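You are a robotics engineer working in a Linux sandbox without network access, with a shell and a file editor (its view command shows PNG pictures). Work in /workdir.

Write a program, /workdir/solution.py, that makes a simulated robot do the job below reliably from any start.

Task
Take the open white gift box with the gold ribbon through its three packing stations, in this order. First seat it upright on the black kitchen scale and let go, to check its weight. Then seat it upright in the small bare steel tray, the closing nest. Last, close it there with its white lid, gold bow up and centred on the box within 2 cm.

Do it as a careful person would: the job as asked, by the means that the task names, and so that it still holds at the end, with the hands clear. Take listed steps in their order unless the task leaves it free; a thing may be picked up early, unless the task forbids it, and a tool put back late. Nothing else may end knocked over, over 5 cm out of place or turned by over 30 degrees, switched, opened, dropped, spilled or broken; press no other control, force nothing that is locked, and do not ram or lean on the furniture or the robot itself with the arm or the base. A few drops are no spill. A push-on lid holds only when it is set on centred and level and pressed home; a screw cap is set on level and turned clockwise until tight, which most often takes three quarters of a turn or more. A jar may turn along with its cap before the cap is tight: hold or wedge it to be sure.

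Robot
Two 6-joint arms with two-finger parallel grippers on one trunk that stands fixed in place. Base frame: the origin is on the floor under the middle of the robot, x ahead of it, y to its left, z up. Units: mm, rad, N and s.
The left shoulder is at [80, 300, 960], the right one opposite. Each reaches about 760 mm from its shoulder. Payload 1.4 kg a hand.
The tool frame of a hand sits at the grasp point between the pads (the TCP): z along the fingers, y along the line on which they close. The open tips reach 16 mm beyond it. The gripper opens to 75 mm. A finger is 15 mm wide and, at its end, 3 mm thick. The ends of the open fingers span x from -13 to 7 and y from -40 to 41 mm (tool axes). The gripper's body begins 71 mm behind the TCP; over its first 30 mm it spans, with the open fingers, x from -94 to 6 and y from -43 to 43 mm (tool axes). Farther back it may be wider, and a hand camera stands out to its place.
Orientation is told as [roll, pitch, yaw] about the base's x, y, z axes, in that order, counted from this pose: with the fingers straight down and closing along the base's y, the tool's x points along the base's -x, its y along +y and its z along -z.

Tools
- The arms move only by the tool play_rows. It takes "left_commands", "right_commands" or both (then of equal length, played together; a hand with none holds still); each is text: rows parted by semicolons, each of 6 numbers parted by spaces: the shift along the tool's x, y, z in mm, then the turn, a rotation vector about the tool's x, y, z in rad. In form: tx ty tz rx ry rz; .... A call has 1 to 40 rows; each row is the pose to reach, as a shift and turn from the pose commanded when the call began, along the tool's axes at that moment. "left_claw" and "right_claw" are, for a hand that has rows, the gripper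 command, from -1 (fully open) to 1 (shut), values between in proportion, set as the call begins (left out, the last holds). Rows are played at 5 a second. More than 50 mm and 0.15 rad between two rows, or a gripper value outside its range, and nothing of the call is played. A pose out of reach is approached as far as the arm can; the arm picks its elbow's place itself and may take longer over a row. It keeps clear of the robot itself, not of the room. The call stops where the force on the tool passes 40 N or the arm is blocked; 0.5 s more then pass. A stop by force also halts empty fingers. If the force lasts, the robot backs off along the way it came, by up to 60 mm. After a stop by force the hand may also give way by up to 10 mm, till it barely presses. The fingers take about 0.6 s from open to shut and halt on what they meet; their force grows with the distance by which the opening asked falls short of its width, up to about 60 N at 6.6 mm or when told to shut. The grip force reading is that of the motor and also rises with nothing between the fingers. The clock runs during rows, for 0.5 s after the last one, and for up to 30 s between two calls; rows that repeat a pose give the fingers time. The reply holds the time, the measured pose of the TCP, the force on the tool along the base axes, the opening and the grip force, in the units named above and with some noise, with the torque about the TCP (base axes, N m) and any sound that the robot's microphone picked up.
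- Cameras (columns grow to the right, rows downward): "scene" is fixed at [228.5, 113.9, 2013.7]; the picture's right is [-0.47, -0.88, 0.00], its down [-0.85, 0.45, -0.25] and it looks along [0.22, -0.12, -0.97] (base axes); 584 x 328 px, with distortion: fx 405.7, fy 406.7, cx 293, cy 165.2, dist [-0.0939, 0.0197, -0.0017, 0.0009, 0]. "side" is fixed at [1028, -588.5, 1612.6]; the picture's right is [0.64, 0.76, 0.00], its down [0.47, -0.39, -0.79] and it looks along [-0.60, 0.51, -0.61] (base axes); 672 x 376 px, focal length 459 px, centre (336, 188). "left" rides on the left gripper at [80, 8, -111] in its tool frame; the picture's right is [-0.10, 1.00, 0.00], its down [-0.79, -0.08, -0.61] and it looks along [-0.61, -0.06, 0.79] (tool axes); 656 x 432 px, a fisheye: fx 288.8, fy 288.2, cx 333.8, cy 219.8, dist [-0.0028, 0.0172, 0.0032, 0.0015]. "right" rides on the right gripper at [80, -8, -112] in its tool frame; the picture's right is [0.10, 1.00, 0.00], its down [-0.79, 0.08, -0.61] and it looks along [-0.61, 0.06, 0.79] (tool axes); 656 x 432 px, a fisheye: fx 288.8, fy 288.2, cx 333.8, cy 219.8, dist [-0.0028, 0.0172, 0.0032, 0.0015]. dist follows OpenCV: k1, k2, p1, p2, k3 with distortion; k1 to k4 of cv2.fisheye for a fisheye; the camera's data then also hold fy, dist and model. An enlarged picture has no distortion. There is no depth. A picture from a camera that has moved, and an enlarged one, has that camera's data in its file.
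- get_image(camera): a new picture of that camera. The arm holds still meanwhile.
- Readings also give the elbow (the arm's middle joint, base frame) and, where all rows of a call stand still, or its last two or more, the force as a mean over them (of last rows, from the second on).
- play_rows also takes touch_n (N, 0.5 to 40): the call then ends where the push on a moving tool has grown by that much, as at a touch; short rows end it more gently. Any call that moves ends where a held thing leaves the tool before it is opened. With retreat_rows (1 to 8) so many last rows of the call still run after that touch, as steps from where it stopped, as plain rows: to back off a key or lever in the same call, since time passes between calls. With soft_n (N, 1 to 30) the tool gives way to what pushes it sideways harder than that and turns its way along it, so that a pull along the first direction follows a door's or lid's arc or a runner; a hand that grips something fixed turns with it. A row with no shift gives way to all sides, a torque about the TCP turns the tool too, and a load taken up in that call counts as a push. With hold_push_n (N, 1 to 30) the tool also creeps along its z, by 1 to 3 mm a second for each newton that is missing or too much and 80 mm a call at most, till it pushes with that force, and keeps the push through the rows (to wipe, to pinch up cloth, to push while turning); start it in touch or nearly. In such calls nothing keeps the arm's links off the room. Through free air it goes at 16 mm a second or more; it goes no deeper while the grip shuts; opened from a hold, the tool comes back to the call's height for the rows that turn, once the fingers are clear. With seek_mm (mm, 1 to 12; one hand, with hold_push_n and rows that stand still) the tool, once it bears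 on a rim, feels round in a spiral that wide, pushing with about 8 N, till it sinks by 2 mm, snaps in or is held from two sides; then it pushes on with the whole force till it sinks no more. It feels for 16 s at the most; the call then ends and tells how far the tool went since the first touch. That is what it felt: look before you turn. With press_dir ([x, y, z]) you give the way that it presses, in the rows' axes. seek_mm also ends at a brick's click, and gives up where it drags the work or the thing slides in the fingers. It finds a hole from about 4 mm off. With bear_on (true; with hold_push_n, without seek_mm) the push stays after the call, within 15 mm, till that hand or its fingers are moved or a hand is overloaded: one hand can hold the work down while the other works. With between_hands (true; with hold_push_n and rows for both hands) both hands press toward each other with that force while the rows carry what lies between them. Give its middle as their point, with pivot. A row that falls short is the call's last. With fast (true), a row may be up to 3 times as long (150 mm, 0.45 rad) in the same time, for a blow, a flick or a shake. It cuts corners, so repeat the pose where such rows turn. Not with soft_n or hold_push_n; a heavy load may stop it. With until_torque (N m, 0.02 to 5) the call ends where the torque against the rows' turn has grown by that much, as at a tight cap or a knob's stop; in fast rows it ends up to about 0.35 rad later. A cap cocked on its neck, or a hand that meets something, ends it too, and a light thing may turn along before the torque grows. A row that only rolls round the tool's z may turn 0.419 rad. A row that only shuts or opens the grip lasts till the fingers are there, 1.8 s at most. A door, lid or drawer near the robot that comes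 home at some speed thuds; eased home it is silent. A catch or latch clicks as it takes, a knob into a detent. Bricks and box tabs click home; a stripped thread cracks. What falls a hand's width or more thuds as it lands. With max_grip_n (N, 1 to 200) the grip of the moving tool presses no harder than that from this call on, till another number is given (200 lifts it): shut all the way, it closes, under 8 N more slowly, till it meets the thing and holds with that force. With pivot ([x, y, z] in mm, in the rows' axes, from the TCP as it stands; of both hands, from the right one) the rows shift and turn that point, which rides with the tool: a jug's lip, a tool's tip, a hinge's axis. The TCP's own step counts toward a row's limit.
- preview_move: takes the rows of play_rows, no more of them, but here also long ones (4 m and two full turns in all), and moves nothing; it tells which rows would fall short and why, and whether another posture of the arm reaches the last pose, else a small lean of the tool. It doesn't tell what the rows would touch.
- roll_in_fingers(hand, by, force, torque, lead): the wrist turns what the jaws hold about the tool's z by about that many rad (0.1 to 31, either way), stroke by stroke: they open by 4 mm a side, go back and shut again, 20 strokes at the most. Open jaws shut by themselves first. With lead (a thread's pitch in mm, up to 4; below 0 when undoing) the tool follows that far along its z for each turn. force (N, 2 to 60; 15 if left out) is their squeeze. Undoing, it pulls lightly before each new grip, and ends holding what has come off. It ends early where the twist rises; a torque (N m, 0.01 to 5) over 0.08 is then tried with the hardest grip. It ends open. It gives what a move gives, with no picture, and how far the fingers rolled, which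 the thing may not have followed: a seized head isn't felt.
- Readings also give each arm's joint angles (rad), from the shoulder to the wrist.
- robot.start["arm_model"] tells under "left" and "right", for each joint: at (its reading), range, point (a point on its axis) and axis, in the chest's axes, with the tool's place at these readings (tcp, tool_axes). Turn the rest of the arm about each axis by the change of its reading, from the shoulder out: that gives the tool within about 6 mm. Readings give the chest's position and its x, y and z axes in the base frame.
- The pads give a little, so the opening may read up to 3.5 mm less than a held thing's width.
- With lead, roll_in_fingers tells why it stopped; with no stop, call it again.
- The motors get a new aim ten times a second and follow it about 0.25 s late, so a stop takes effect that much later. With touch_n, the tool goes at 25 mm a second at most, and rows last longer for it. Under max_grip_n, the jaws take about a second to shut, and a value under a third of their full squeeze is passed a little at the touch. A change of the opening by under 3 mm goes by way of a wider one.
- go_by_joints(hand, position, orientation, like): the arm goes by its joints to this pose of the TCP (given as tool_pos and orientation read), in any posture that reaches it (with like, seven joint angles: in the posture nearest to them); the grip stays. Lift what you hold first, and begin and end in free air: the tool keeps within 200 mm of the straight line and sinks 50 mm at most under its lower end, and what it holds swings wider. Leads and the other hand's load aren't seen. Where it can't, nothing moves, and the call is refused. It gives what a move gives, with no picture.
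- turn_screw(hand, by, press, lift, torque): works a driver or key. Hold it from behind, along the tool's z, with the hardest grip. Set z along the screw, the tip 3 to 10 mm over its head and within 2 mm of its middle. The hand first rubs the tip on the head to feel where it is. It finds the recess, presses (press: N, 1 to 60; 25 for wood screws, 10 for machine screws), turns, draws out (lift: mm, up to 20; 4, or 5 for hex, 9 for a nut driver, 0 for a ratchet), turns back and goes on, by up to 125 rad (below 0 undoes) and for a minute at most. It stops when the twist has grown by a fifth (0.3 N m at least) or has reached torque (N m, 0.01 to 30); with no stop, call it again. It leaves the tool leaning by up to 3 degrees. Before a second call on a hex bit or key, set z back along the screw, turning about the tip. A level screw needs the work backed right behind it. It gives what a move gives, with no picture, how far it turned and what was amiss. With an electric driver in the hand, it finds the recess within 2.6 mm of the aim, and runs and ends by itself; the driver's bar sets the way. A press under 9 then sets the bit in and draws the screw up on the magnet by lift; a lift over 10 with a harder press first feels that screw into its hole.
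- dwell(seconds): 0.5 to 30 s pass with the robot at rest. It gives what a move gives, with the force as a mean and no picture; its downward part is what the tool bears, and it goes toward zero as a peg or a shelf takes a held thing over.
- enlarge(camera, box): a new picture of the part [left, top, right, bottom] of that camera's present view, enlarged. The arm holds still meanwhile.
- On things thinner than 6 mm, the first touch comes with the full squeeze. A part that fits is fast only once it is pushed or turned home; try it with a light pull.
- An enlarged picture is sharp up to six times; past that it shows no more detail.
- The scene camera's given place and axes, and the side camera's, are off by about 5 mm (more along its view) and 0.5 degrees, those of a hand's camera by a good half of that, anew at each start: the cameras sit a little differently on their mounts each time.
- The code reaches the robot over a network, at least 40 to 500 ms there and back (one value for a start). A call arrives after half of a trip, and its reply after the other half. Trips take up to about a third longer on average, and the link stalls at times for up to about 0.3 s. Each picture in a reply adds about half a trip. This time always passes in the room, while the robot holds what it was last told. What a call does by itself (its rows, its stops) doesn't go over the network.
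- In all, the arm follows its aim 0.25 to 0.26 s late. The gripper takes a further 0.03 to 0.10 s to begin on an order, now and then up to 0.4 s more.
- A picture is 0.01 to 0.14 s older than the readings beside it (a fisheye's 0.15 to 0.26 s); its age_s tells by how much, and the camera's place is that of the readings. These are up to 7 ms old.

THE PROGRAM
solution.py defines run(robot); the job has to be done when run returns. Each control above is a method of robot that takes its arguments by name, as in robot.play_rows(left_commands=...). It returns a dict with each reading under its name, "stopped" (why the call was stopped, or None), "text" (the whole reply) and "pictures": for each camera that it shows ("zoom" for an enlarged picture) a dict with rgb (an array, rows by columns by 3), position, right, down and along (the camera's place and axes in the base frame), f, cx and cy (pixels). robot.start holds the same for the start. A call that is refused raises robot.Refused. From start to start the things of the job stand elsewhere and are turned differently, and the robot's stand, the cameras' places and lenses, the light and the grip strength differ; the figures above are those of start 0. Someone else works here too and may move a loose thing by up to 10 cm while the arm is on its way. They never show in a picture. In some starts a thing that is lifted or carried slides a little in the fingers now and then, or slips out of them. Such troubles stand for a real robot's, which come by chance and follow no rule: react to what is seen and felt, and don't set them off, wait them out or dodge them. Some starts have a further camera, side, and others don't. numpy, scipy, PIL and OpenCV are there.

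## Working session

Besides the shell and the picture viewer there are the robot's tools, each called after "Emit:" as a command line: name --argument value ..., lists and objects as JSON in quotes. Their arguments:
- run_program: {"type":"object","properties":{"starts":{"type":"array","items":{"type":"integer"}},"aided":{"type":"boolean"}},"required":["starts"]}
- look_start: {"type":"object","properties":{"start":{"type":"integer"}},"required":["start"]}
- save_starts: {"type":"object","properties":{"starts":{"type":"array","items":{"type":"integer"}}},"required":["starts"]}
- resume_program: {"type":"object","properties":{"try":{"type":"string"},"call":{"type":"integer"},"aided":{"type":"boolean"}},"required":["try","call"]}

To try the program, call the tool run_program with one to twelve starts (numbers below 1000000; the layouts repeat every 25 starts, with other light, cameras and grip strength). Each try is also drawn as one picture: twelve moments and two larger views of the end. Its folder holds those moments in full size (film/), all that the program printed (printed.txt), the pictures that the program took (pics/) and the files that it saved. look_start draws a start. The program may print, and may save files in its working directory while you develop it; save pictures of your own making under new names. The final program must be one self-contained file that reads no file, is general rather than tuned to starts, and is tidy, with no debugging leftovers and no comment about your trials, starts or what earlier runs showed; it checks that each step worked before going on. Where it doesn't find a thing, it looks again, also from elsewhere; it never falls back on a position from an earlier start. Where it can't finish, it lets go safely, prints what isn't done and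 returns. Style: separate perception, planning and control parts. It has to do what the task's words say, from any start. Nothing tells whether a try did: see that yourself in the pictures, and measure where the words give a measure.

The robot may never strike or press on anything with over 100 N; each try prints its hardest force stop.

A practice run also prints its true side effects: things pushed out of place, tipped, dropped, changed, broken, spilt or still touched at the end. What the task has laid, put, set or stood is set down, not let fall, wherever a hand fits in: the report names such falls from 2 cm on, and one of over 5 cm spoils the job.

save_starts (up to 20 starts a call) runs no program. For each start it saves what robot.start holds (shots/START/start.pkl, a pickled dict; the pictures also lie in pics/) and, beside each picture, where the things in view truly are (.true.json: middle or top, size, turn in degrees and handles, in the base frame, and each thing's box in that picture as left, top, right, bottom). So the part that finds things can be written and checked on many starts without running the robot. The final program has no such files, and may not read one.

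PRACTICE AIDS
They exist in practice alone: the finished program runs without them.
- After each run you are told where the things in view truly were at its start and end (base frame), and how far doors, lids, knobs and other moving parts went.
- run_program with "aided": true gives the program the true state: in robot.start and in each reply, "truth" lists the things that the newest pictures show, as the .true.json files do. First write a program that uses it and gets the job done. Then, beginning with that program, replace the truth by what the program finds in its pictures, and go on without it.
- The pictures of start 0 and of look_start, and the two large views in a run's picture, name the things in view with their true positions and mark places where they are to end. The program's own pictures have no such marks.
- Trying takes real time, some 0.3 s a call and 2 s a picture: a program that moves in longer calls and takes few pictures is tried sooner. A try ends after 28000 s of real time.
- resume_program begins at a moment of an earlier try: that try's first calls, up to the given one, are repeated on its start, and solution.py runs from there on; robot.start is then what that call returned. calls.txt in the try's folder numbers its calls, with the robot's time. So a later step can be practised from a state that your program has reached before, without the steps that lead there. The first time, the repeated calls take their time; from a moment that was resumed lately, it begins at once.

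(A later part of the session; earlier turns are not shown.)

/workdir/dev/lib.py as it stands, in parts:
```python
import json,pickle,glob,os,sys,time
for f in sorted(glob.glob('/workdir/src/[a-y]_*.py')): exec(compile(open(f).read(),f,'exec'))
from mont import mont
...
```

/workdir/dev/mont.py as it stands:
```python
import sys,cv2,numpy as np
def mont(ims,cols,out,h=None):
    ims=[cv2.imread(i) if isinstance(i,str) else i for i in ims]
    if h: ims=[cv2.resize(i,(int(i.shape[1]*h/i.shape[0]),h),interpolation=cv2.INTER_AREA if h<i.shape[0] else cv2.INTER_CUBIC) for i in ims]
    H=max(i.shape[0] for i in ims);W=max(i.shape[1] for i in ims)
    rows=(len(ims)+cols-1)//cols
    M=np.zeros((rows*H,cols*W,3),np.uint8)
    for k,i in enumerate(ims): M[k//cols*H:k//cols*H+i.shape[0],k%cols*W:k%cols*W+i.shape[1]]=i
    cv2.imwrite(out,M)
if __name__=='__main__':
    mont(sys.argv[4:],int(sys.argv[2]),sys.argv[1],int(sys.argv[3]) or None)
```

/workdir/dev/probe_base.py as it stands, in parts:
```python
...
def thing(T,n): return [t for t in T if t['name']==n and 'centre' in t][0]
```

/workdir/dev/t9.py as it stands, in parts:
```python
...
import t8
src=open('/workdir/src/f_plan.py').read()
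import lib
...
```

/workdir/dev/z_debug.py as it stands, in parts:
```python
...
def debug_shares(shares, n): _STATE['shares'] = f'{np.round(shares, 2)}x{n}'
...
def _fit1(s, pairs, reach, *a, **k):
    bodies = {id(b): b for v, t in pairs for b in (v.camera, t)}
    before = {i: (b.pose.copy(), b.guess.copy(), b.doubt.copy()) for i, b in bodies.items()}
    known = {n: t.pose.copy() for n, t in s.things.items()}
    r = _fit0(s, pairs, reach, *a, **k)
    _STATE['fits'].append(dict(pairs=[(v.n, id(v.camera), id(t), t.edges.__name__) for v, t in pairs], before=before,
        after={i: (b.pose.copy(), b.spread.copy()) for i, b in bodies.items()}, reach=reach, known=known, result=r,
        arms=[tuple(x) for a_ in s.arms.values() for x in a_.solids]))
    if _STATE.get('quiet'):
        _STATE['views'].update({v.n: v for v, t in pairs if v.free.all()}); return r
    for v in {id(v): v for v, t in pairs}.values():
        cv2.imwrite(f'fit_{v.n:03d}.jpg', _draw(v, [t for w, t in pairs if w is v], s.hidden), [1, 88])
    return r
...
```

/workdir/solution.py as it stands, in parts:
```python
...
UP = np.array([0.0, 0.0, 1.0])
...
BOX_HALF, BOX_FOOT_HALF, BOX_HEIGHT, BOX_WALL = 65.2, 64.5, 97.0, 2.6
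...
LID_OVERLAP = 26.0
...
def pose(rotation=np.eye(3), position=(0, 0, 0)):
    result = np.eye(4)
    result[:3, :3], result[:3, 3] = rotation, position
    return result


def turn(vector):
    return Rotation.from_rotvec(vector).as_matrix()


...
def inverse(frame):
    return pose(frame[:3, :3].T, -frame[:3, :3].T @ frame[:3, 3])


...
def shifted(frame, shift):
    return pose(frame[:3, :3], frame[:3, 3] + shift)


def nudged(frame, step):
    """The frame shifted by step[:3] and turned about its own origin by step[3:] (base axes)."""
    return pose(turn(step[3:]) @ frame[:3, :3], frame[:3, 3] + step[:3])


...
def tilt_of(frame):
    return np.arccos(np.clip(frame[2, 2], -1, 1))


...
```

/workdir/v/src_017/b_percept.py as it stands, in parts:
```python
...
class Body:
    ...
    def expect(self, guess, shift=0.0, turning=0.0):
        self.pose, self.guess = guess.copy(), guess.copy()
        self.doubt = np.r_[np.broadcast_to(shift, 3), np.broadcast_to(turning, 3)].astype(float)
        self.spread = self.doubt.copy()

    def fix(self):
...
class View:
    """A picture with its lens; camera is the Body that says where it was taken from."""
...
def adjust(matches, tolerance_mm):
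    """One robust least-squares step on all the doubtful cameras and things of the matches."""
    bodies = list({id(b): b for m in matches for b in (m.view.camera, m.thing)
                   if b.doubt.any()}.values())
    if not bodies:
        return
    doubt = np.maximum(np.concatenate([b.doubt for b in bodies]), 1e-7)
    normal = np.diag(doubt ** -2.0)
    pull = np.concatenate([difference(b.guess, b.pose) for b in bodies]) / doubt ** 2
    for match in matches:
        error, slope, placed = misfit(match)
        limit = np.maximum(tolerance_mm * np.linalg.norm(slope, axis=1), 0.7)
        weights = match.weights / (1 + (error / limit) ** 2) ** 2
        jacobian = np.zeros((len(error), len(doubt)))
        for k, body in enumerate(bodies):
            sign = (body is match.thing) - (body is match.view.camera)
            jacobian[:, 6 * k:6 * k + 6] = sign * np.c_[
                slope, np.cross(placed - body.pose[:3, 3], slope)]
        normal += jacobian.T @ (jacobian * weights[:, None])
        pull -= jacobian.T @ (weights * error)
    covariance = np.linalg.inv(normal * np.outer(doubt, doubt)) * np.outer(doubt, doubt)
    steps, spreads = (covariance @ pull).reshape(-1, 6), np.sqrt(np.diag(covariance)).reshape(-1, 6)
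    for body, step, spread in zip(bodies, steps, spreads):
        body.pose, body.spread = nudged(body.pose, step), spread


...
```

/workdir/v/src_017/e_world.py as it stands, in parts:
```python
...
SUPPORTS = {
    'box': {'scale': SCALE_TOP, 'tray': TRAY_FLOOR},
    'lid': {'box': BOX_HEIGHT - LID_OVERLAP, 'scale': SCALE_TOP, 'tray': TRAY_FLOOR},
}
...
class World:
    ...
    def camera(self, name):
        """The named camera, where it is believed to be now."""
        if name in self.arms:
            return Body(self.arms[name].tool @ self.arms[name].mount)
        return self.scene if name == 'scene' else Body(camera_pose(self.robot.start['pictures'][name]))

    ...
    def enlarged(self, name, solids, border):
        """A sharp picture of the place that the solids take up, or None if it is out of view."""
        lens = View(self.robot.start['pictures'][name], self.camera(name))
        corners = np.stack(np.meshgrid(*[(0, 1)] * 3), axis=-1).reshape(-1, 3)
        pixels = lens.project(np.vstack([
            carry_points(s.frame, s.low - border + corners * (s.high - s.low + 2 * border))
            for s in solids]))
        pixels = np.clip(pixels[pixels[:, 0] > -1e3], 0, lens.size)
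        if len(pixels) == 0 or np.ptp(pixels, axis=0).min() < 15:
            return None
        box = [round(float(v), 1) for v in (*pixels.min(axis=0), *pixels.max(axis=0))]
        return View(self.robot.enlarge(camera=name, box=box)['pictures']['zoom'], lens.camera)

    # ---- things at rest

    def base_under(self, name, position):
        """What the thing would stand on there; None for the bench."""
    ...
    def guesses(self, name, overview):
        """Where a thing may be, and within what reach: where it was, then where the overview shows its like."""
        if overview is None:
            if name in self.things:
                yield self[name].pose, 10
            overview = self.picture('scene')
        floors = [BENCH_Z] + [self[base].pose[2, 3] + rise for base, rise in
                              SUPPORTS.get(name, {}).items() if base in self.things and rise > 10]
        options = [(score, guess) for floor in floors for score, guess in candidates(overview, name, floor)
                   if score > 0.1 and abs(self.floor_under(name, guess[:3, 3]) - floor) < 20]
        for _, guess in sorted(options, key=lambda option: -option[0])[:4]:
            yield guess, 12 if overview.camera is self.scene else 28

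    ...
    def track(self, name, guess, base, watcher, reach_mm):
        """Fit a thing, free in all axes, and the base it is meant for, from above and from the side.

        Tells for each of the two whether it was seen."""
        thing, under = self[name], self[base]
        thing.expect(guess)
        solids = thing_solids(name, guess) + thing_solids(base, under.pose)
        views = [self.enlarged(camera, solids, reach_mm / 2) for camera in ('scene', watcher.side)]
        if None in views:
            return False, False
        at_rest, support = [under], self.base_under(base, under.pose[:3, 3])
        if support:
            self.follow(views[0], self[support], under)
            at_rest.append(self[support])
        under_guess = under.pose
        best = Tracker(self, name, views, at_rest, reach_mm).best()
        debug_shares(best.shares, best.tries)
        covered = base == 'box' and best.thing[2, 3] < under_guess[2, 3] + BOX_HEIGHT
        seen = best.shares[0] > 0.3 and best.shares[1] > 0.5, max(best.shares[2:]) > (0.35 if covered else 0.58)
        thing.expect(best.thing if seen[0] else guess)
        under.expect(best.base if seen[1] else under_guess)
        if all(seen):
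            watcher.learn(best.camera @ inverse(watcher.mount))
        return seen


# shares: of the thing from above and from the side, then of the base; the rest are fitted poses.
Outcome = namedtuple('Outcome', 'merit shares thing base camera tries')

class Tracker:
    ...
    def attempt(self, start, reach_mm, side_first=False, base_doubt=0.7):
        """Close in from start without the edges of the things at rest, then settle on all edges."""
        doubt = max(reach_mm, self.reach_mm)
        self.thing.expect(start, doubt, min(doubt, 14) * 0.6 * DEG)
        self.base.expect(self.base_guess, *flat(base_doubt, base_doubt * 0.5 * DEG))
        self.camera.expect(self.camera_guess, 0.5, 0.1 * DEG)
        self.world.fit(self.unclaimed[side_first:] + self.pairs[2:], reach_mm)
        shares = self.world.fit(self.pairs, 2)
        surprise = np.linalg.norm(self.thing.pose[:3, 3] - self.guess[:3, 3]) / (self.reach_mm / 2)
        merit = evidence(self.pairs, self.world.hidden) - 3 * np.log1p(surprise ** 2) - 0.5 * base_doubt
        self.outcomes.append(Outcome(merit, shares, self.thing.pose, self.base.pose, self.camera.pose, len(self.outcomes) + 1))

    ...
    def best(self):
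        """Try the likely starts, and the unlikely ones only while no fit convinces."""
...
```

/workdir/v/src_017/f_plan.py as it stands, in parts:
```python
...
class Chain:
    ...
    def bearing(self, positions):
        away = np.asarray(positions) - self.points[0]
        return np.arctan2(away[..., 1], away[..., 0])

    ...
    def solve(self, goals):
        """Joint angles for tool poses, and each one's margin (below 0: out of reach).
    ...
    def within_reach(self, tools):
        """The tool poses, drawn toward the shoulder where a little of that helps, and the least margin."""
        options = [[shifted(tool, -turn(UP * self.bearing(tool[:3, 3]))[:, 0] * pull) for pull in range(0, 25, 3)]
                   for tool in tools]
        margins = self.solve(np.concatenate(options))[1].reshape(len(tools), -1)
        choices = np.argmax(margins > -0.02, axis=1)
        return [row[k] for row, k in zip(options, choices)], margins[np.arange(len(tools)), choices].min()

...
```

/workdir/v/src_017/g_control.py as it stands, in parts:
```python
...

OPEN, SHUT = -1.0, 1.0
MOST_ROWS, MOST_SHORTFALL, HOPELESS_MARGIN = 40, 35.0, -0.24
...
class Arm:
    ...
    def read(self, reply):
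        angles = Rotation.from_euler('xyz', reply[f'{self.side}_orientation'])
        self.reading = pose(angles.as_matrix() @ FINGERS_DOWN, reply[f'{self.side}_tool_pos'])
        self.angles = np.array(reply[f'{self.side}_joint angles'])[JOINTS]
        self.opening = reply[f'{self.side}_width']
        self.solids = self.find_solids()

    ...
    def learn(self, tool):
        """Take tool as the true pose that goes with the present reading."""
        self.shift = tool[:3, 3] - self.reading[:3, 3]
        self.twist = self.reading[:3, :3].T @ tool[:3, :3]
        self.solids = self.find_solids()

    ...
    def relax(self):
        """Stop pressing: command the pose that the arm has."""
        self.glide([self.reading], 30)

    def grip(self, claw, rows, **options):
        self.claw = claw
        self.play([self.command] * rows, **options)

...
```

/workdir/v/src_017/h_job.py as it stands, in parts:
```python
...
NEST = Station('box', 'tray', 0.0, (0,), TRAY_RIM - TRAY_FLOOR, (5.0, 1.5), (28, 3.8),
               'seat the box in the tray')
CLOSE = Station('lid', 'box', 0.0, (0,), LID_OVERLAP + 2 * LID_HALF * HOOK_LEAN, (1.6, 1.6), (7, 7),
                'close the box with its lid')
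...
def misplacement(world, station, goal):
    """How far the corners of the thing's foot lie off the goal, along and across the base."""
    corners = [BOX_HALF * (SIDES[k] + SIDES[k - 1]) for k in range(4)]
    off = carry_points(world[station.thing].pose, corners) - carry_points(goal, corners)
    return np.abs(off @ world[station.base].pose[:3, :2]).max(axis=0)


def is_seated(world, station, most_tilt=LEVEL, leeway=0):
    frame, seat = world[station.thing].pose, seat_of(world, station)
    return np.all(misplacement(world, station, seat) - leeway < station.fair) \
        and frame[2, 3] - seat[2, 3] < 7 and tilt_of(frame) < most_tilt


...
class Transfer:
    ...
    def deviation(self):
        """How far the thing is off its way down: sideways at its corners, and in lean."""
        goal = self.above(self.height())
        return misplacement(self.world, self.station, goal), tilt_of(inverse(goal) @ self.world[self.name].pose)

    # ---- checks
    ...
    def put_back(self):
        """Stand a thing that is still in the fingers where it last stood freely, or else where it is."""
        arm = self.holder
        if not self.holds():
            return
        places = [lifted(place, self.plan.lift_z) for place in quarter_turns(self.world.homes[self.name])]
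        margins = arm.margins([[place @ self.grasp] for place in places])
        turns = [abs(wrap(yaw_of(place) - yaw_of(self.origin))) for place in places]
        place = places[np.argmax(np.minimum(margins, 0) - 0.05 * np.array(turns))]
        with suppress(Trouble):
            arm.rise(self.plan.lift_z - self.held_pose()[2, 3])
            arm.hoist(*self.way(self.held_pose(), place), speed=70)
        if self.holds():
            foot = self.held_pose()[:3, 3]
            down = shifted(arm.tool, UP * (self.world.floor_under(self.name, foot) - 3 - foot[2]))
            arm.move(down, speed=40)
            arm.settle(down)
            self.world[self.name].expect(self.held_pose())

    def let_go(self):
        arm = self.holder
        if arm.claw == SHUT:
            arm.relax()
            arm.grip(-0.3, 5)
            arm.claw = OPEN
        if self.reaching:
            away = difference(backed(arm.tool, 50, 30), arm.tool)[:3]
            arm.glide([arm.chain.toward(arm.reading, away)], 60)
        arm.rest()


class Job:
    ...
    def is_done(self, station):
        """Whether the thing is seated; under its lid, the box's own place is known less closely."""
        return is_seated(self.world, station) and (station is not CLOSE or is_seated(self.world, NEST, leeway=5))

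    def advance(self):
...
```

```bash
cd /workdir; python3 - <<'EOF'
import re
def sub(path, old, new):
    s = open(path).read(); assert s.count(old) == 1, (path, old, s.count(old)); open(path, 'w').write(s.replace(old, new))

# unused spread
sub('src/b_percept.py', "        self.spread = self.doubt.copy()\n", "")
sub('src/b_percept.py', """    covariance = np.linalg.inv(normal * np.outer(doubt, doubt)) * np.outer(doubt, doubt)
    steps, spreads = (covariance @ pull).reshape(-1, 6), np.sqrt(np.diag(covariance)).reshape(-1, 6)
    for body, step, spread in zip(bodies, steps, spreads):
        body.pose, body.spread = nudged(body.pose, step), spread
""", """    steps = doubt * np.linalg.solve(normal * np.outer(doubt, doubt), doubt * pull)
    for body, step in zip(bodies, steps.reshape(-1, 6)):
        body.pose = nudged(body.pose, step)
""")
sub('dev/z_debug.py', "(b.pose.copy(), b.spread.copy())", "(b.pose.copy(), None)")

# covered box
sub('src/e_world.py', """        debug_shares(best.shares, best.tries)
        covered = base == 'box' and best.thing[2, 3] < under_guess[2, 3] + BOX_HEIGHT
        seen = best.shares[0] > 0.3 and best.shares[1] > 0.5, max(best.shares[2:]) > (0.35 if covered else 0.58)
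        thing.expect(best.thing if seen[0] else guess)
        under.expect(best.base if seen[1] else under_guess)
        if all(seen):
            watcher.learn(best.camera @ inverse(watcher.mount))
        return seen
""", """        debug_shares(best.shares, 0)
        height = best.thing[2, 3] - under_guess[2, 3] - SUPPORTS[name][base]
        covered = base == 'box' and height < LID_OVERLAP
        thing_seen = best.shares[0] > 0.3 and best.shares[1] > 0.5
        base_seen = max(best.shares[2:]) > (0.35 if covered else 0.58)
        thing.expect(best.thing if thing_seen else guess)
        under.expect(best.base if base_seen else under_guess)
        if thing_seen and base_seen:
            watcher.learn(best.camera @ inverse(watcher.mount))
        return thing_seen, base_seen or (thing_seen and covered and height > -2.5)
""")
sub('src/e_world.py', """        Tells for each of the two whether it was seen.\"\"\"""",
 """        Tells for each of the two whether it is there. A box shows little of itself under its lid,
        so a lid that sinks no deeper than its seat vouches for it.\"\"\"""")
sub('src/e_world.py', "'merit shares thing base camera tries'", "'merit shares thing base camera'")
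sub('src/e_world.py', ", self.camera.pose, len(self.outcomes) + 1))", ", self.camera.pose))")
sub('src/e_world.py', '"""Where a thing may be, and within what reach: where it was, then where the overview shows its like."""',
    '"""Where a thing may be, and within what reach: its last place, then its like in the overview."""')

# refused enlargements
sub('src/e_world.py', """        return View(self.robot.enlarge(camera=name, box=box)['pictures']['zoom'], lens.camera)
""", """        try:
            return View(self.robot.enlarge(camera=name, box=box)['pictures']['zoom'], lens.camera)
        except self.robot.Refused:
            return None
""")

# always open the fingers
sub('src/h_job.py', """            arm.relax()
            arm.grip(-0.3, 5)
            arm.claw = OPEN
""", """            with suppress(Trouble):
                arm.relax()
            arm.grip(AJAR, 5)
            arm.claw = OPEN
""")
sub('src/g_control.py', "OPEN, SHUT = -1.0, 1.0", "OPEN, AJAR, SHUT = -1.0, -0.3, 1.0")

# long lines
sub('src/f_plan.py', """        options = [[shifted(tool, -turn(UP * self.bearing(tool[:3, 3]))[:, 0] * pull) for pull in range(0, 25, 3)]
                   for tool in tools]
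""", """        options = [[shifted(tool, -turn(UP * self.bearing(tool[:3, 3]))[:, 0] * pull)
                    for pull in range(0, 25, 3)] for tool in tools]
""")
sub('src/h_job.py', """        return misplacement(self.world, self.station, goal), tilt_of(inverse(goal) @ self.world[self.name].pose)
""", """        lean = tilt_of(inverse(goal) @ self.world[self.name].pose)
        return misplacement(self.world, self.station, goal), lean
""")
sub('src/h_job.py', """        return is_seated(self.world, station) and (station is not CLOSE or is_seated(self.world, NEST, leeway=5))
""", """        return is_seated(self.world, station) \\
            and (station is not CLOSE or is_seated(self.world, NEST, leeway=5))
""")
EOF
cat > dev/assemble.py <<'EOF'
import glob, re, sys
clean = sys.argv[1:] == ['clean']
text = '\n\n\n'.join(open(p).read().strip('\n') for p in sorted(glob.glob('src/[a-y]_*.py'))) + '\n'
if clean:
    text = re.sub(r'(?m)^\s*?debug\w*\(.*\)\n', '', text) if False else ''.join(l for l in text.splitlines(True) if not re.match(r'\s*debug\w*\(', l))
else:
    text += open('dev/z_debug.py').read()
open('solution.py', 'w').write(text)
EOF
cat > dev/build.sh <<'EOF'
#!/bin/bash
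cd /workdir; python3 dev/assemble.py $1
python3 -m py_compile solution.py && wc -l solution.py
EOF
dev/build.sh clean; grep -n 'debug' solution.py; awk 'length>110{print FNR": "length}' solution.py
python3 - <<'EOF'
import ast, collections, builtins
src = open('/workdir/solution.py').read(); t = ast.parse(src)
defs = []
for n in ast.walk(t):
    if isinstance(n, (ast.FunctionDef, ast.ClassDef)): defs.append(n.name)
for n in t.body:
    if isinstance(n, ast.Assign):
        defs += [x.id for x in ast.walk(n.targets[0]) if isinstance(x, ast.Name)]
    if isinstance(n, (ast.Import, ast.ImportFrom)): defs += [a.asname or a.name for a in n.names]
loads = collections.Counter([n.id for n in ast.walk(t) if isinstance(n, ast.Name) and isinstance(n.ctx, ast.Load)] + [n.attr for n in ast.walk(t) if isinstance(n, ast.Attribute) and isinstance(n.ctx, ast.Load)])
print('unused defs', [d for d in defs if not loads[d] and not d.startswith('__')])
print('attrs stored only', {n.attr for n in ast.walk(t) if isinstance(n, ast.Attribute) and isinstance(n.ctx, ast.Store) and not loads[n.attr]})
for f in ast.walk(t):
    if isinstance(f, ast.FunctionDef):
        l = {n.id for n in ast.walk(f) if isinstance(n, ast.Name) and isinstance(n.ctx, ast.Load)}
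        s = {n.id for n in ast.walk(f) if isinstance(n, ast.Name) and isinstance(n.ctx, ast.Store)} | {a.arg for a in f.args.args}
        u = s - l - {'_', 'self'}
        if u: print(f.name, 'unused locals', u)
allstored = {n.id for n in ast.walk(t) if isinstance(n, ast.Name) and isinstance(n.ctx, ast.Store)} | set(defs) | {a.arg for n in ast.walk(t) if isinstance(n, ast.arguments) for a in n.args + ([n.vararg] if n.vararg else []) + ([n.kwarg] if n.kwarg else [])} | set(dir(builtins)) | {n.name for n in ast.walk(t) if isinstance(n, ast.ExceptHandler)}
print('undefined', {n.id for n in ast.walk(t) if isinstance(n, ast.Name)} - allstored)
EOF
```

```text
1706 solution.py
unused defs []
attrs stored only set()
tray_edges unused locals {'eye'}
undefined set()
```

Emit:
run_program --starts '[100,101,102,103,104,105,106,108,109,110,111,112]'

```text
start 100: the program ran to its end; ended at 206 s after 150 calls; force stops 0; side effects: none; picture: runs/018_start100/film.png
truly, at the start (base frame, mm): gift box middle [603.0, 342.0, 958.0], turned 44.0 degrees; kitchen scale pan top [528.0, 150.0, 928.0], turned -90.0 degrees; drip tray top [497.0, -140.0, 912.0], turned -176.0 degrees; box lid middle [489.0, -341.0, 936.0], turned -155.0 degrees; kitchen scale tare button middle [424.0, 95.0, 929.0], slid to -0.0 (shut 0.0, open 2.0); kitchen scale middle [510.0, 150.0, 919.0], turned -90.0 degrees; label drawer middle [537.0, 180.0, 829.0], slid to 0.0 (shut 0.0, open 300.0); tool drawer middle [537.0, -580.0, 829.0], slid to 0.0 (shut 0.0, open 300.0); drip tray middle [497.0, -137.0, 915.0], turned -176.0 degrees
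truly, at the end (base frame, mm): gift box middle [500.0, -137.0, 962.0], turned -85.0 degrees; kitchen scale pan top [528.0, 150.0, 928.0], turned -90.0 degrees; drip tray top [497.0, -140.0, 912.0], turned -176.0 degrees; box lid middle [500.0, -138.0, 1011.0], turned -175.0 degrees; kitchen scale tare button middle [424.0, 95.0, 929.0], slid to -0.0 (shut 0.0, open 2.0); kitchen scale middle [510.0, 150.0, 919.0], turned -90.0 degrees; drip tray middle [497.0, -137.0, 915.0], turned -176.0 degrees; tool drawer middle [537.0, -580.0, 829.0], slid to 0.0 (shut 0.0, open 300.0)
truly, parts that move: kitchen scale tare button slides from 0 (shut) to 2 (open) mm: -0 at the start, -0 to -0 on the way, -0 at the end; label drawer slides from 0 (shut) to 300 (open) mm: 0 at the start, 0 to 0 on the way, 0 at the end; tool drawer slides from 0 (shut) to 300 (open) mm: 0 at the start, 0 to 0 on the way, 0 at the end; dial turns from 0 (shut) to 355 (open) degrees: 0 at the start, 0 to 0 on the way, 0 at the end; thermometer key slides from 0 (shut) to 2 (open) mm: -0 at the start, -0 to -0 on the way, -0 at the end

start 101: the program ran to its end; ended at 200 s after 138 calls; force stops 0; side effects: none; picture: runs/018_start101/film.png
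truly, at the start (base frame, mm): gift box middle [502.0, 472.0, 958.0], turned 153.0 degrees; kitchen scale pan top [578.0, 200.0, 928.0], turned -90.0 degrees; drip tray top [526.0, -43.0, 912.0], turned 122.0 degrees; box lid middle [504.0, -304.0, 936.0], turned 174.0 degrees; drip tray middle [529.0, -41.0, 915.0], turned 122.0 degrees; tool drawer middle [587.0, -530.0, 829.0], slid to 0.0 (shut 0.0, open 300.0)
truly, at the end (base frame, mm): gift box middle [535.0, -47.0, 962.0], turned 32.0 degrees; kitchen scale pan top [578.0, 200.0, 928.0], turned -90.0 degrees; drip tray top [527.0, -42.0, 912.0], turned 122.0 degrees; box lid middle [536.0, -47.0, 1011.0], turned -149.0 degrees; kitchen scale tare button middle [474.0, 145.0, 929.0], slid to -0.0 (shut 0.0, open 2.0); kitchen scale middle [560.0, 200.0, 919.0], turned -90.0 degrees
truly, parts that move: tool drawer slides from 0 (shut) to 300 (open) mm: 0 at the start, 0 to 0 on the way, 0 at the end; kitchen scale tare button slides from 0 (shut) to 2 (open) mm: -0 at the start, -0 to -0 on the way, -0 at the end; label drawer slides from 0 (shut) to 300 (open) mm: 0 at the start, 0 to 0 on the way, 0 at the end; thermometer key slides from 0 (shut) to 2 (open) mm: -0 at the start, -0 to -0 on the way, -0 at the end

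start 102: the program ran to its end; ended at 201 s after 155 calls; force stops 0; side effects: none; picture: runs/018_start102/film.png
truly, at the start (base frame, mm): gift box middle [484.0, 426.0, 958.0], turned -66.0 degrees; kitchen scale pan top [528.0, 200.0, 928.0], turned -90.0 degrees; drip tray top [472.0, -39.0, 912.0], turned -10.0 degrees; box lid middle [428.0, -243.0, 936.0], turned -65.0 degrees; tool drawer middle [537.0, -530.0, 829.0], slid to 0.0 (shut 0.0, open 300.0); kitchen scale tare button middle [424.0, 145.0, 929.0], slid to -0.0 (shut 0.0, open 2.0)
truly, at the end (base frame, mm): gift box middle [474.0, -42.0, 962.0], turned -100.0 degrees; kitchen scale pan top [528.0, 200.0, 928.0], turned -90.0 degrees; drip tray top [472.0, -39.0, 912.0], turned -10.0 degrees; box lid middle [474.0, -43.0, 1011.0], turned -10.0 degrees; kitchen scale tare button middle [424.0, 145.0, 929.0], slid to -0.0 (shut 0.0, open 2.0); kitchen scale middle [510.0, 200.0, 919.0], turned -90.0 degrees; tool drawer middle [537.0, -530.0, 829.0], slid to 0.0 (shut 0.0, open 300.0); label drawer middle [537.0, 230.0, 829.0], slid to 0.0 (shut 0.0, open 300.0)
truly, parts that move: tool drawer slides from 0 (shut) to 300 (open) mm: 0 at the start, 0 to 0 on the way, 0 at the end; kitchen scale tare button slides from 0 (shut) to 2 (open) mm: -0 at the start, -0 to -0 on the way, -0 at the end; label drawer slides from 0 (shut) to 300 (open) mm: 0 at the start, 0 to 0 on the way, 0 at the end; thermometer key slides from 0 (shut) to 2 (open) mm: -0 at the start, -0 to -0 on the way, -0 at the end; dial turns from 0 (shut) to 355 (open) degrees: 0 at the start, 0 to 0 on the way, 0 at the end
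Trouble: the left hand does not see the box where it was.

start 103: the program ran to its end; ended at 210 s after 146 calls; force stops 0; side effects: none; picture: runs/018_start103/film.png
truly, at the start (base frame, mm): gift box middle [591.0, 359.0, 958.0], turned 148.0 degrees; kitchen scale pan top [578.0, 150.0, 928.0], turned -90.0 degrees; drip tray top [486.0, -52.0, 912.0], turned 175.0 degrees; box lid middle [493.0, -267.0, 936.0], turned -143.0 degrees; kitchen scale tare button middle [474.0, 95.0, 929.0], slid to -0.0 (shut 0.0, open 2.0); drip tray middle [486.0, -49.0, 915.0], turned 175.0 degrees; kitchen scale middle [560.0, 150.0, 919.0], turned -90.0 degrees; label drawer middle [587.0, 180.0, 829.0], slid to 0.0 (shut 0.0, open 300.0); tool drawer middle [587.0, -580.0, 829.0], slid to 0.0 (shut 0.0, open 300.0)
truly, at the end (base frame, mm): gift box middle [488.0, -51.0, 962.0], turned 85.0 degrees; kitchen scale pan top [578.0, 150.0, 928.0], turned -90.0 degrees; drip tray top [486.0, -52.0, 912.0], turned 175.0 degrees; box lid middle [488.0, -52.0, 1011.0], turned 175.0 degrees; kitchen scale tare button middle [474.0, 95.0, 929.0], slid to -0.0 (shut 0.0, open 2.0)
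truly, parts that move: kitchen scale tare button slides from 0 (shut) to 2 (open) mm: -0 at the start, -0 to -0 on the way, -0 at the end; label drawer slides from 0 (shut) to 300 (open) mm: 0 at the start, 0 to 0 on the way, 0 at the end; tool drawer slides from 0 (shut) to 300 (open) mm: 0 at the start, 0 to 0 on the way, 0 at the end; thermometer key slides from 0 (shut) to 2 (open) mm: -0 at the start, -0 to -0 on the way, -0 at the end

start 104: the program ran to its end; ended at 228 s after 149 calls; force stops 0; side effects: none; picture: runs/018_start104/film.png
truly, at the start (base frame, mm): gift box middle [559.0, 289.0, 958.0], turned -155.0 degrees; kitchen scale pan top [528.0, 100.0, 928.0], turned -90.0 degrees; drip tray top [433.0, -116.0, 912.0], turned 104.0 degrees; box lid middle [466.0, -407.0, 936.0], turned 58.0 degrees; kitchen scale tare button middle [424.0, 45.0, 929.0], slid to -0.0 (shut 0.0, open 2.0); kitchen scale middle [510.0, 100.0, 919.0], turned -90.0 degrees; label drawer middle [537.0, 130.0, 829.0], slid to 0.0 (shut 0.0, open 300.0); tool drawer middle [537.0, -630.0, 829.0], slid to 0.0 (shut 0.0, open 300.0); drip tray middle [436.0, -115.0, 915.0], turned 104.0 degrees; probe thermometer middle [650.0, 610.0, 917.0], turned -90.0 degrees
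truly, at the end (base frame, mm): gift box middle [438.0, -117.0, 962.0], turned 104.0 degrees; kitchen scale pan top [528.0, 100.0, 928.0], turned -90.0 degrees; drip tray top [433.0, -116.0, 912.0], turned 104.0 degrees; box lid middle [439.0, -117.0, 1011.0], turned 14.0 degrees; drip tray middle [436.0, -115.0, 915.0], turned 104.0 degrees; kitchen scale tare button middle [424.0, 45.0, 929.0], slid to -0.0 (shut 0.0, open 2.0); kitchen scale middle [510.0, 100.0, 919.0], turned -90.0 degrees
truly, parts that move: kitchen scale tare button slides from 0 (shut) to 2 (open) mm: -0 at the start, -0 to 0.9 on the way, -0 at the end; label drawer slides from 0 (shut) to 300 (open) mm: 0 at the start, 0 to 0 on the way, 0 at the end; tool drawer slides from 0 (shut) to 300 (open) mm: 0 at the start, 0 to 0 on the way, 0 at the end; thermometer key slides from 0 (shut) to 2 (open) mm: -0 at the start, -0 to -0 on the way, -0 at the end; dial turns from 0 (shut) to 355 (open) degrees: 0 at the start, 0 to 0 on the way, 0 at the end

start 105: the program ran to its end; ended at 187 s after 146 calls; force stops 0; side effects: none; picture: runs/018_start105/film.png
truly, at the start (base frame, mm): gift box middle [484.0, 390.0, 958.0], turned -123.0 degrees; kitchen scale pan top [528.0, 200.0, 928.0], turned -90.0 degrees; drip tray top [451.0, -36.0, 912.0], turned -4.0 degrees; box lid middle [523.0, -252.0, 936.0], turned 173.0 degrees; kitchen scale tare button middle [424.0, 145.0, 929.0], slid to -0.0 (shut 0.0, open 2.0); kitchen scale middle [510.0, 200.0, 919.0], turned -90.0 degrees; label drawer middle [537.0, 230.0, 829.0], slid to 0.0 (shut 0.0, open 300.0); tool drawer middle [537.0, -530.0, 829.0], slid to 0.0 (shut 0.0, open 300.0); drip tray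 middle [451.0, -39.0, 915.0], turned -4.0 degrees; probe thermometer middle [650.0, 710.0, 917.0], turned -90.0 degrees
truly, at the end (base frame, mm): gift box middle [456.0, -40.0, 962.0], turned -94.0 degrees; kitchen scale pan top [528.0, 200.0, 928.0], turned -90.0 degrees; drip tray top [451.0, -36.0, 912.0], turned -4.0 degrees; box lid middle [456.0, -41.0, 1011.0], turned 175.0 degrees; kitchen scale tare button middle [424.0, 145.0, 929.0], slid to -0.0 (shut 0.0, open 2.0); kitchen scale middle [510.0, 200.0, 919.0], turned -90.0 degrees; tool drawer middle [537.0, -530.0, 829.0], slid to 0.0 (shut 0.0, open 300.0); label drawer middle [537.0, 230.0, 829.0], slid to 0.0 (shut 0.0, open 300.0)
truly, parts that move: kitchen scale tare button slides from 0 (shut) to 2 (open) mm: -0 at the start, -0 to -0 on the way, -0 at the end; label drawer slides from 0 (shut) to 300 (open) mm: 0 at the start, 0 to 0 on the way, 0 at the end; tool drawer slides from 0 (shut) to 300 (open) mm: 0 at the start, 0 to 0 on the way, 0 at the end; thermometer key slides from 0 (shut) to 2 (open) mm: -0 at the start, -0 to -0 on the way, -0 at the end; dial turns from 0 (shut) to 355 (open) degrees: 0 at the start, 0 to 0 on the way, 0 at the end

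start 106: the program ran to its end; ended at 286 s after 205 calls; force stops 0; side effects: none; picture: runs/018_start106/film.png
truly, at the start (base frame, mm): gift box middle [536.0, 299.0, 958.0], turned 106.0 degrees; kitchen scale pan top [578.0, 100.0, 928.0], turned -90.0 degrees; drip tray top [536.0, -94.0, 912.0], turned -7.0 degrees; box lid middle [526.0, -286.0, 936.0], turned 101.0 degrees; drip tray middle [536.0, -97.0, 915.0], turned -7.0 degrees; kitchen scale tare button middle [474.0, 45.0, 929.0], slid to -0.0 (shut 0.0, open 2.0); kitchen scale middle [560.0, 100.0, 919.0], turned -90.0 degrees; label drawer middle [587.0, 130.0, 829.0], slid to 0.0 (shut 0.0, open 300.0); tool drawer middle [587.0, -630.0, 829.0], slid to 0.0 (shut 0.0, open 300.0)
truly, at the end (base frame, mm): gift box middle [541.0, -98.0, 962.0], turned 83.0 degrees; kitchen scale pan top [578.0, 100.0, 928.0], turned -90.0 degrees; drip tray top [536.0, -94.0, 912.0], turned -7.0 degrees; box lid middle [541.0, -98.0, 1011.0], turned 174.0 degrees
truly, parts that move: kitchen scale tare button slides from 0 (shut) to 2 (open) mm: -0 at the start, -0 to -0 on the way, -0 at the end; label drawer slides from 0 (shut) to 300 (open) mm: 0 at the start, 0 to 0 on the way, 0 at the end; tool drawer slides from 0 (shut) to 300 (open) mm: 0 at the start, 0 to 0 on the way, 0 at the end; thermometer key slides from 0 (shut) to 2 (open) mm: -0 at the start, -0 to -0 on the way, -0 at the end
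Trouble: the box does not sit right on the scale.

start 108: the program ran to its end; ended at 225 s after 143 calls; force stops 0; side effects: none; picture: runs/018_start108/film.png
truly, at the start (base frame, mm): gift box middle [642.0, 316.0, 958.0], turned 33.0 degrees; kitchen scale pan top [578.0, 100.0, 928.0], turned -90.0 degrees; drip tray top [533.0, -88.0, 912.0], turned -12.0 degrees; box lid middle [487.0, -399.0, 936.0], turned 19.0 degrees; drip tray middle [532.0, -91.0, 915.0], turned -12.0 degrees; kitchen scale tare button middle [474.0, 45.0, 929.0], slid to -0.0 (shut 0.0, open 2.0); kitchen scale middle [560.0, 100.0, 919.0], turned -90.0 degrees; label drawer middle [587.0, 130.0, 829.0], slid to 0.0 (shut 0.0, open 300.0); thermometer key middle [700.0, 512.0, 924.0], slid to -0.0 (shut 0.0, open 2.0)
truly, at the end (base frame, mm): gift box middle [536.0, -92.0, 962.0], turned -12.0 degrees; kitchen scale pan top [578.0, 100.0, 928.0], turned -90.0 degrees; drip tray top [533.0, -88.0, 912.0], turned -12.0 degrees; box lid middle [537.0, -92.0, 1011.0], turned -12.0 degrees
truly, parts that move: kitchen scale tare button slides from 0 (shut) to 2 (open) mm: -0 at the start, -0 to -0 on the way, -0 at the end; label drawer slides from 0 (shut) to 300 (open) mm: 0 at the start, 0 to 0 on the way, 0 at the end; thermometer key slides from 0 (shut) to 2 (open) mm: -0 at the start, -0 to -0 on the way, -0 at the end; dial turns from 0 (shut) to 355 (open) degrees: 0 at the start, 0 to 0 on the way, 0 at the end; tool drawer slides from 0 (shut) to 300 (open) mm: 0 at the start, 0 to 0 on the way, 0 at the end

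start 109: the program ran to its end; ended at 213 s after 159 calls; force stops 0; side effects: none; picture: runs/018_start109/film.png
truly, at the start (base frame, mm): gift box middle [649.0, 352.0, 958.0], turned -35.0 degrees; kitchen scale pan top [628.0, 150.0, 928.0], turned -90.0 degrees; drip tray top [573.0, -38.0, 912.0], turned -11.0 degrees; box lid middle [521.0, -249.0, 936.0], turned 114.0 degrees; kitchen scale tare button middle [524.0, 95.0, 929.0], slid to -0.0 (shut 0.0, open 2.0); kitchen scale middle [610.0, 150.0, 919.0], turned -90.0 degrees; label drawer middle [637.0, 180.0, 829.0], slid to 0.0 (shut 0.0, open 300.0); drip tray middle [572.0, -41.0, 915.0], turned -11.0 degrees; tool drawer middle [637.0, -580.0, 829.0], slid to 0.0 (shut 0.0, open 300.0)
truly, at the end (base frame, mm): gift box middle [578.0, -41.0, 962.0], turned -100.0 degrees; kitchen scale pan top [628.0, 150.0, 928.0], turned -90.0 degrees; drip tray top [573.0, -38.0, 912.0], turned -11.0 degrees; box lid middle [578.0, -40.0, 1011.0], turned 170.0 degrees
truly, parts that move: kitchen scale tare button slides from 0 (shut) to 2 (open) mm: -0 at the start, -0 to -0 on the way, -0 at the end; label drawer slides from 0 (shut) to 300 (open) mm: 0 at the start, 0 to 0 on the way, 0 at the end; tool drawer slides from 0 (shut) to 300 (open) mm: 0 at the start, 0 to 0 on the way, 0 at the end; thermometer key slides from 0 (shut) to 2 (open) mm: -0 at the start, -0 to -0 on the way, -0 at the end

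start 110: the program ran to its end; ended at 242 s after 180 calls; force stops 0; side effects: none; picture: runs/018_start110/film.png
truly, at the start (base frame, mm): gift box middle [550.0, 389.0, 958.0], turned 174.0 degrees; kitchen scale pan top [578.0, 100.0, 928.0], turned -90.0 degrees; drip tray top [516.0, -95.0, 912.0], turned 169.0 degrees; box lid middle [527.0, -411.0, 936.0], turned 78.0 degrees; drip tray middle [517.0, -92.0, 915.0], turned 169.0 degrees; kitchen scale tare button middle [474.0, 45.0, 929.0], slid to -0.0 (shut 0.0, open 2.0); wick drawer middle [587.0, 820.0, 829.0], slid to 0.0 (shut 0.0, open 300.0); probe thermometer middle [700.0, 610.0, 917.0], turned -90.0 degrees; tool drawer middle [587.0, -630.0, 829.0], slid to 0.0 (shut 0.0, open 300.0)
truly, at the end (base frame, mm): gift box middle [522.0, -92.0, 962.0], turned 169.0 degrees; kitchen scale pan top [578.0, 100.0, 928.0], turned -90.0 degrees; drip tray top [516.0, -95.0, 912.0], turned 169.0 degrees; box lid middle [523.0, -92.0, 1011.0], turned 169.0 degrees
truly, parts that move: kitchen scale tare button slides from 0 (shut) to 2 (open) mm: -0 at the start, -0 to -0 on the way, -0 at the end; wick drawer slides from 0 (shut) to 300 (open) mm: 0 at the start, 0 to 0 on the way, 0 at the end; tool drawer slides from 0 (shut) to 300 (open) mm: 0 at the start, 0 to 0 on the way, 0 at the end; label drawer slides from 0 (shut) to 300 (open) mm: 0 at the start, 0 to 0 on the way, 0 at the end; thermometer key slides from 0 (shut) to 2 (open) mm: -0 at the start, -0 to -0 on the way, -0 at the end
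Trouble: the right arm was stopped: stopped in row 13 (right hand): the held thing left the tool; the commanded pose is now the measured one.

start 111: the program ran to its end; ended at 237 s after 152 calls; force stops 0; side effects: none; picture: runs/018_start111/film.png
truly, at the start (base frame, mm): gift box middle [565.0, 399.0, 958.0], turned -23.0 degrees; kitchen scale pan top [628.0, 150.0, 928.0], turned -90.0 degrees; drip tray top [587.0, -68.0, 912.0], turned -177.0 degrees; box lid middle [604.0, -253.0, 936.0], turned -52.0 degrees; kitchen scale tare button middle [524.0, 95.0, 929.0], slid to -0.0 (shut 0.0, open 2.0); kitchen scale middle [610.0, 150.0, 919.0], turned -90.0 degrees; label drawer middle [637.0, 180.0, 829.0], slid to 0.0 (shut 0.0, open 300.0); drip tray middle [587.0, -65.0, 915.0], turned -177.0 degrees; tool drawer middle [637.0, -580.0, 829.0], slid to 0.0 (shut 0.0, open 300.0)
truly, at the end (base frame, mm): gift box middle [589.0, -63.0, 962.0], turned -87.0 degrees; kitchen scale pan top [628.0, 150.0, 928.0], turned -90.0 degrees; drip tray top [587.0, -68.0, 912.0], turned -177.0 degrees; box lid middle [590.0, -64.0, 1011.0], turned 3.0 degrees
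truly, parts that move: kitchen scale tare button slides from 0 (shut) to 2 (open) mm: -0 at the start, -0 to -0 on the way, -0 at the end; label drawer slides from 0 (shut) to 300 (open) mm: 0 at the start, 0 to 0 on the way, 0 at the end; tool drawer slides from 0 (shut) to 300 (open) mm: 0 at the start, 0 to 0 on the way, 0 at the end; thermometer key slides from 0 (shut) to 2 (open) mm: -0 at the start, -0 to -0 on the way, -0 at the end

start 112: the program ran to its end; ended at 222 s after 179 calls; force stops 0; side effects: none; picture: runs/018_start112/film.png
truly, at the start (base frame, mm): gift box middle [617.0, 340.0, 958.0], turned -120.0 degrees; kitchen scale pan top [578.0, 150.0, 928.0], turned -90.0 degrees; drip tray top [553.0, -35.0, 912.0], turned -179.0 degrees; box lid middle [460.0, -230.0, 936.0], turned -154.0 degrees; kitchen scale tare button middle [474.0, 95.0, 929.0], slid to -0.0 (shut 0.0, open 2.0); kitchen scale middle [560.0, 150.0, 919.0], turned -90.0 degrees; label drawer middle [587.0, 180.0, 829.0], slid to 0.0 (shut 0.0, open 300.0); tool drawer middle [587.0, -580.0, 829.0], slid to 0.0 (shut 0.0, open 300.0); drip tray middle [553.0, -32.0, 915.0], turned -179.0 degrees
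truly, at the end (base frame, mm): gift box middle [560.0, -32.0, 962.0], turned -89.0 degrees; kitchen scale pan top [578.0, 150.0, 928.0], turned -90.0 degrees; drip tray top [553.0, -35.0, 912.0], turned -179.0 degrees; box lid middle [560.0, -33.0, 1011.0], turned -179.0 degrees; kitchen scale tare button middle [474.0, 95.0, 929.0], slid to -0.0 (shut 0.0, open 2.0)
truly, parts that move: kitchen scale tare button slides from 0 (shut) to 2 (open) mm: -0 at the start, -0 to -0 on the way, -0 at the end; label drawer slides from 0 (shut) to 300 (open) mm: 0 at the start, 0 to 0 on the way, 0 at the end; tool drawer slides from 0 (shut) to 300 (open) mm: 0 at the start, 0 to 0 on the way, 0 at the end; thermometer key slides from 0 (shut) to 2 (open) mm: -0 at the start, -0 to -0 on the way, -0 at the end
Trouble: the box does not sit right on the tray.
```

```bash
cd /workdir; ls runs/018_start104 runs/018_start104/film; ls runs/018_start104/pics | grep -c png; cut -c1-110 runs/018_start104/calls.txt | sed -n '1,6p;60,160p' | awk '{printf "%s\n", substr($0,1,70)}' | column -c 220 | head -50
```

```text
runs/018_start104:
calls.txt
film
film.png
pics
printed.txt
solution.py

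runs/018_start104/film:
00_0s.png
01_11s.png
02_20s.png
03_40s.png
04_58s.png
05_74s.png
06_102s.png
07_124s.png
08_149s.png
09_169s.png
10_202s.png
11_228s.png
90bash: column: command not found
```

View /workdir/runs/018_start104/film.png

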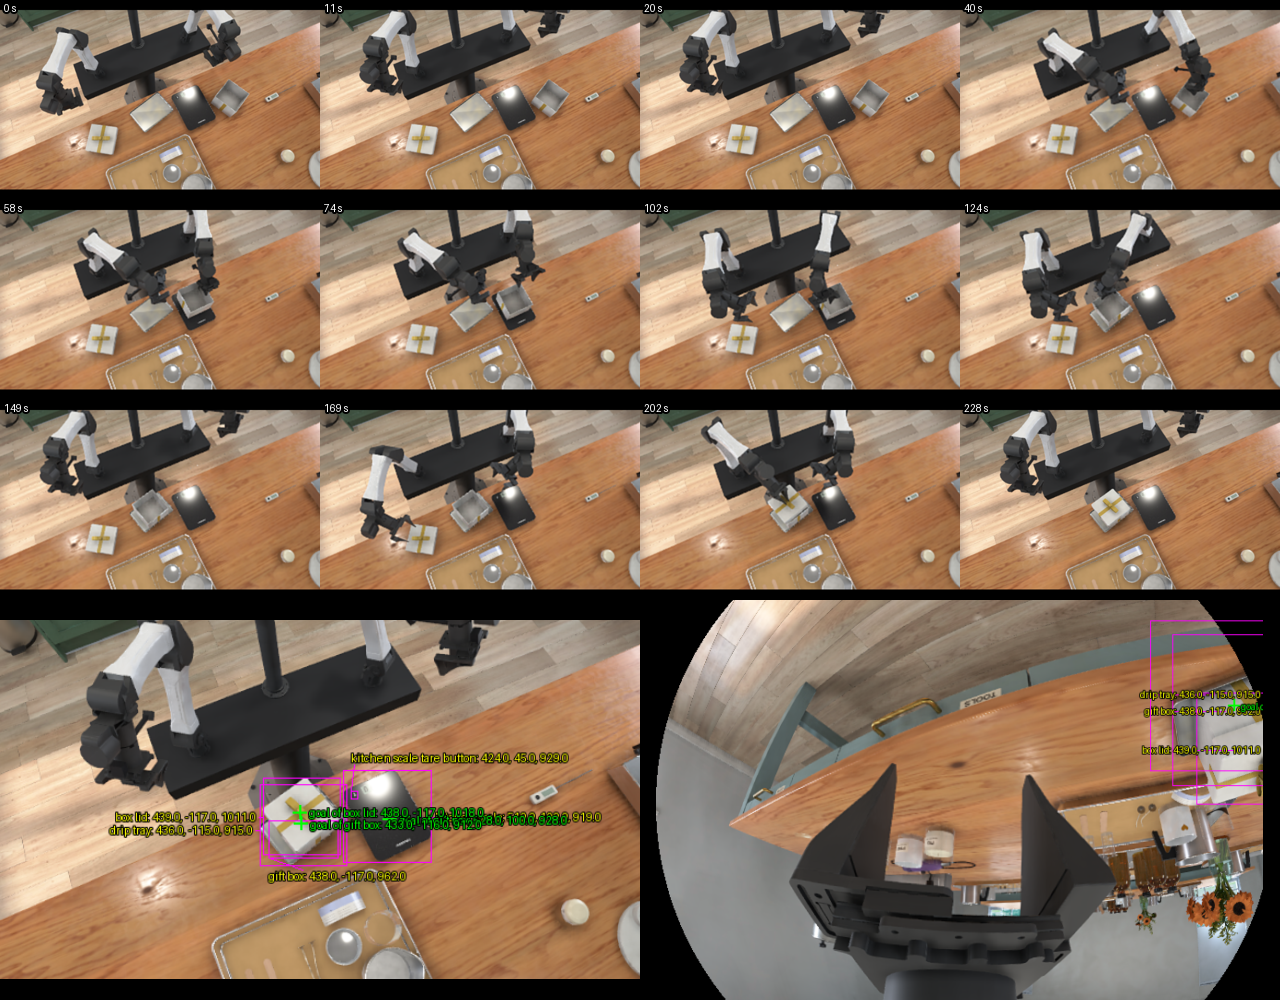

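```bash
cd /workdir; sed -n '40,112p' runs/018_start104/calls.txt | cut -c1-48 | paste - - - ; ls runs/018_start104/pics/*.png | xargs -n1 basename | tr '\n' ' '
```

```text
40 55.6 s enlarge	41 58.0 s play_rows	42 58.3 s enlarge
43 58.8 s enlarge	44 61.0 s play_rows	45 61.3 s enlarge
46 61.8 s enlarge	47 63.8 s play_rows	48 64.1 s enlarge
49 64.6 s enlarge	50 66.4 s play_rows	51 66.8 s enlarge
52 67.2 s enlarge	53 68.8 s play_rows	54 71.1 s play_rows
55 73.3 s play_rows	56 74.4 s play_rows	57 77.8 s play_rows
58 78.1 s enlarge	59 78.7 s enlarge	60 83.4 s play_rows
61 83.7 s enlarge	62 84.4 s enlarge	63 84.9 s enlarge
64 85.5 s enlarge	65 89.6 s play_rows	66 90.8 s play_rows
67 91.2 s get_image	68 96.0 s play_rows	69 96.3 s get_image
70 98.5 s play_rows	71 98.9 s get_image	72 99.4 s enlarge
73 101.8 s play_rows	74 102.2 s get_image	75 102.7 s enlarge
76 104.2 s play_rows	77 108.4 s play_rows	78 110.7 s play_rows
79 111.0 s enlarge	80 111.5 s enlarge	81 117.8 s play_rows
82 119.8 s play_rows	83 120.2 s enlarge	84 120.7 s enlarge
85 123.7 s play_rows	86 124.0 s enlarge	87 124.5 s enlarge
88 127.0 s play_rows	89 127.3 s enlarge	90 127.8 s enlarge
91 129.8 s play_rows	92 130.4 s enlarge	93 130.9 s enlarge
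94 132.3 s play_rows	95 134.6 s play_rows	96 136.9 s play_rows
97 138.2 s play_rows	98 142.8 s play_rows	99 143.1 s enlarge
100 143.6 s enlarge	101 148.9 s play_rows	102 149.2 s enlarge
103 149.9 s enlarge	104 150.5 s enlarge	105 151.0 s enlarge
106 151.7 s get_image	107 153.5 s enlarge	108 154.1 s enlarge
109 154.7 s enlarge	110 160.0 s play_rows	111 161.3 s play_rows
112 161.6 s get_image		
000_left.png 000_right.png 000_scene.png 000_side.png 006_scene.png 007_zoom.png 008_scene.png 009_zoom.png 010_scene.png 011_zoom.png 012_scene.png 013_zoom.png 014_zoom.png 015_zoom.png 016_scene.png 017_zoom.png 018_zoom.png 019_zoom.png 020_zoom.png 021_zoom.png 025_right.png 028_left.png 030_left.png 031_zoom.png 034_left.png 035_zoom.png 040_zoom.png 041_zoom.png 045_zoom.png 046_zoom.png 049_zoom.png 050_zoom.png 052_zoom.png 053_zoom.png 056_zoom.png 057_zoom.png 059_zoom.png 060_zoom.png 068_zoom.png 069_zoom.png 072_zoom.png 073_zoom.png 074_zoom.png 075_zoom.png 079_right.png 082_left.png 084_left.png 085_zoom.png 088_left.png 089_zoom.png 094_zoom.png 095_zoom.png 099_zoom.png 100_zoom.png 102_zoom.png 104_zoom.png 106_zoom.png 107_zoom.png 109_zoom.png 110_zoom.png 118_zoom.png 119_zoom.png 122_zoom.png 123_zoom.png 124_zoom.png 125_zoom.png 126_scene.png 127_zoom.png 128_zoom.png 129_zoom.png 133_left.png 135_right.png 138_right.png 139_zoom.png 141_right.png 142_zoom.png 147_zoom.png 148_zoom.png 152_zoom.png 153_zoom.png 155_zoom.png 156_zoom.png 159_zoom.png 160_zoom.png 162_zoom.png 163_zoom.png 165_zoom.png 166_zoom.png 173_zoom.png 174_zoom.png 
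```

```bash
cd /workdir/runs/018_start104; python3 ../../dev/mont.py ../../v/m.png 5 260 pics/{021,045,056,059,060,068,069,073,085,089,094,095,099,100,109}_zoom.png
```

```text
(no output)
```

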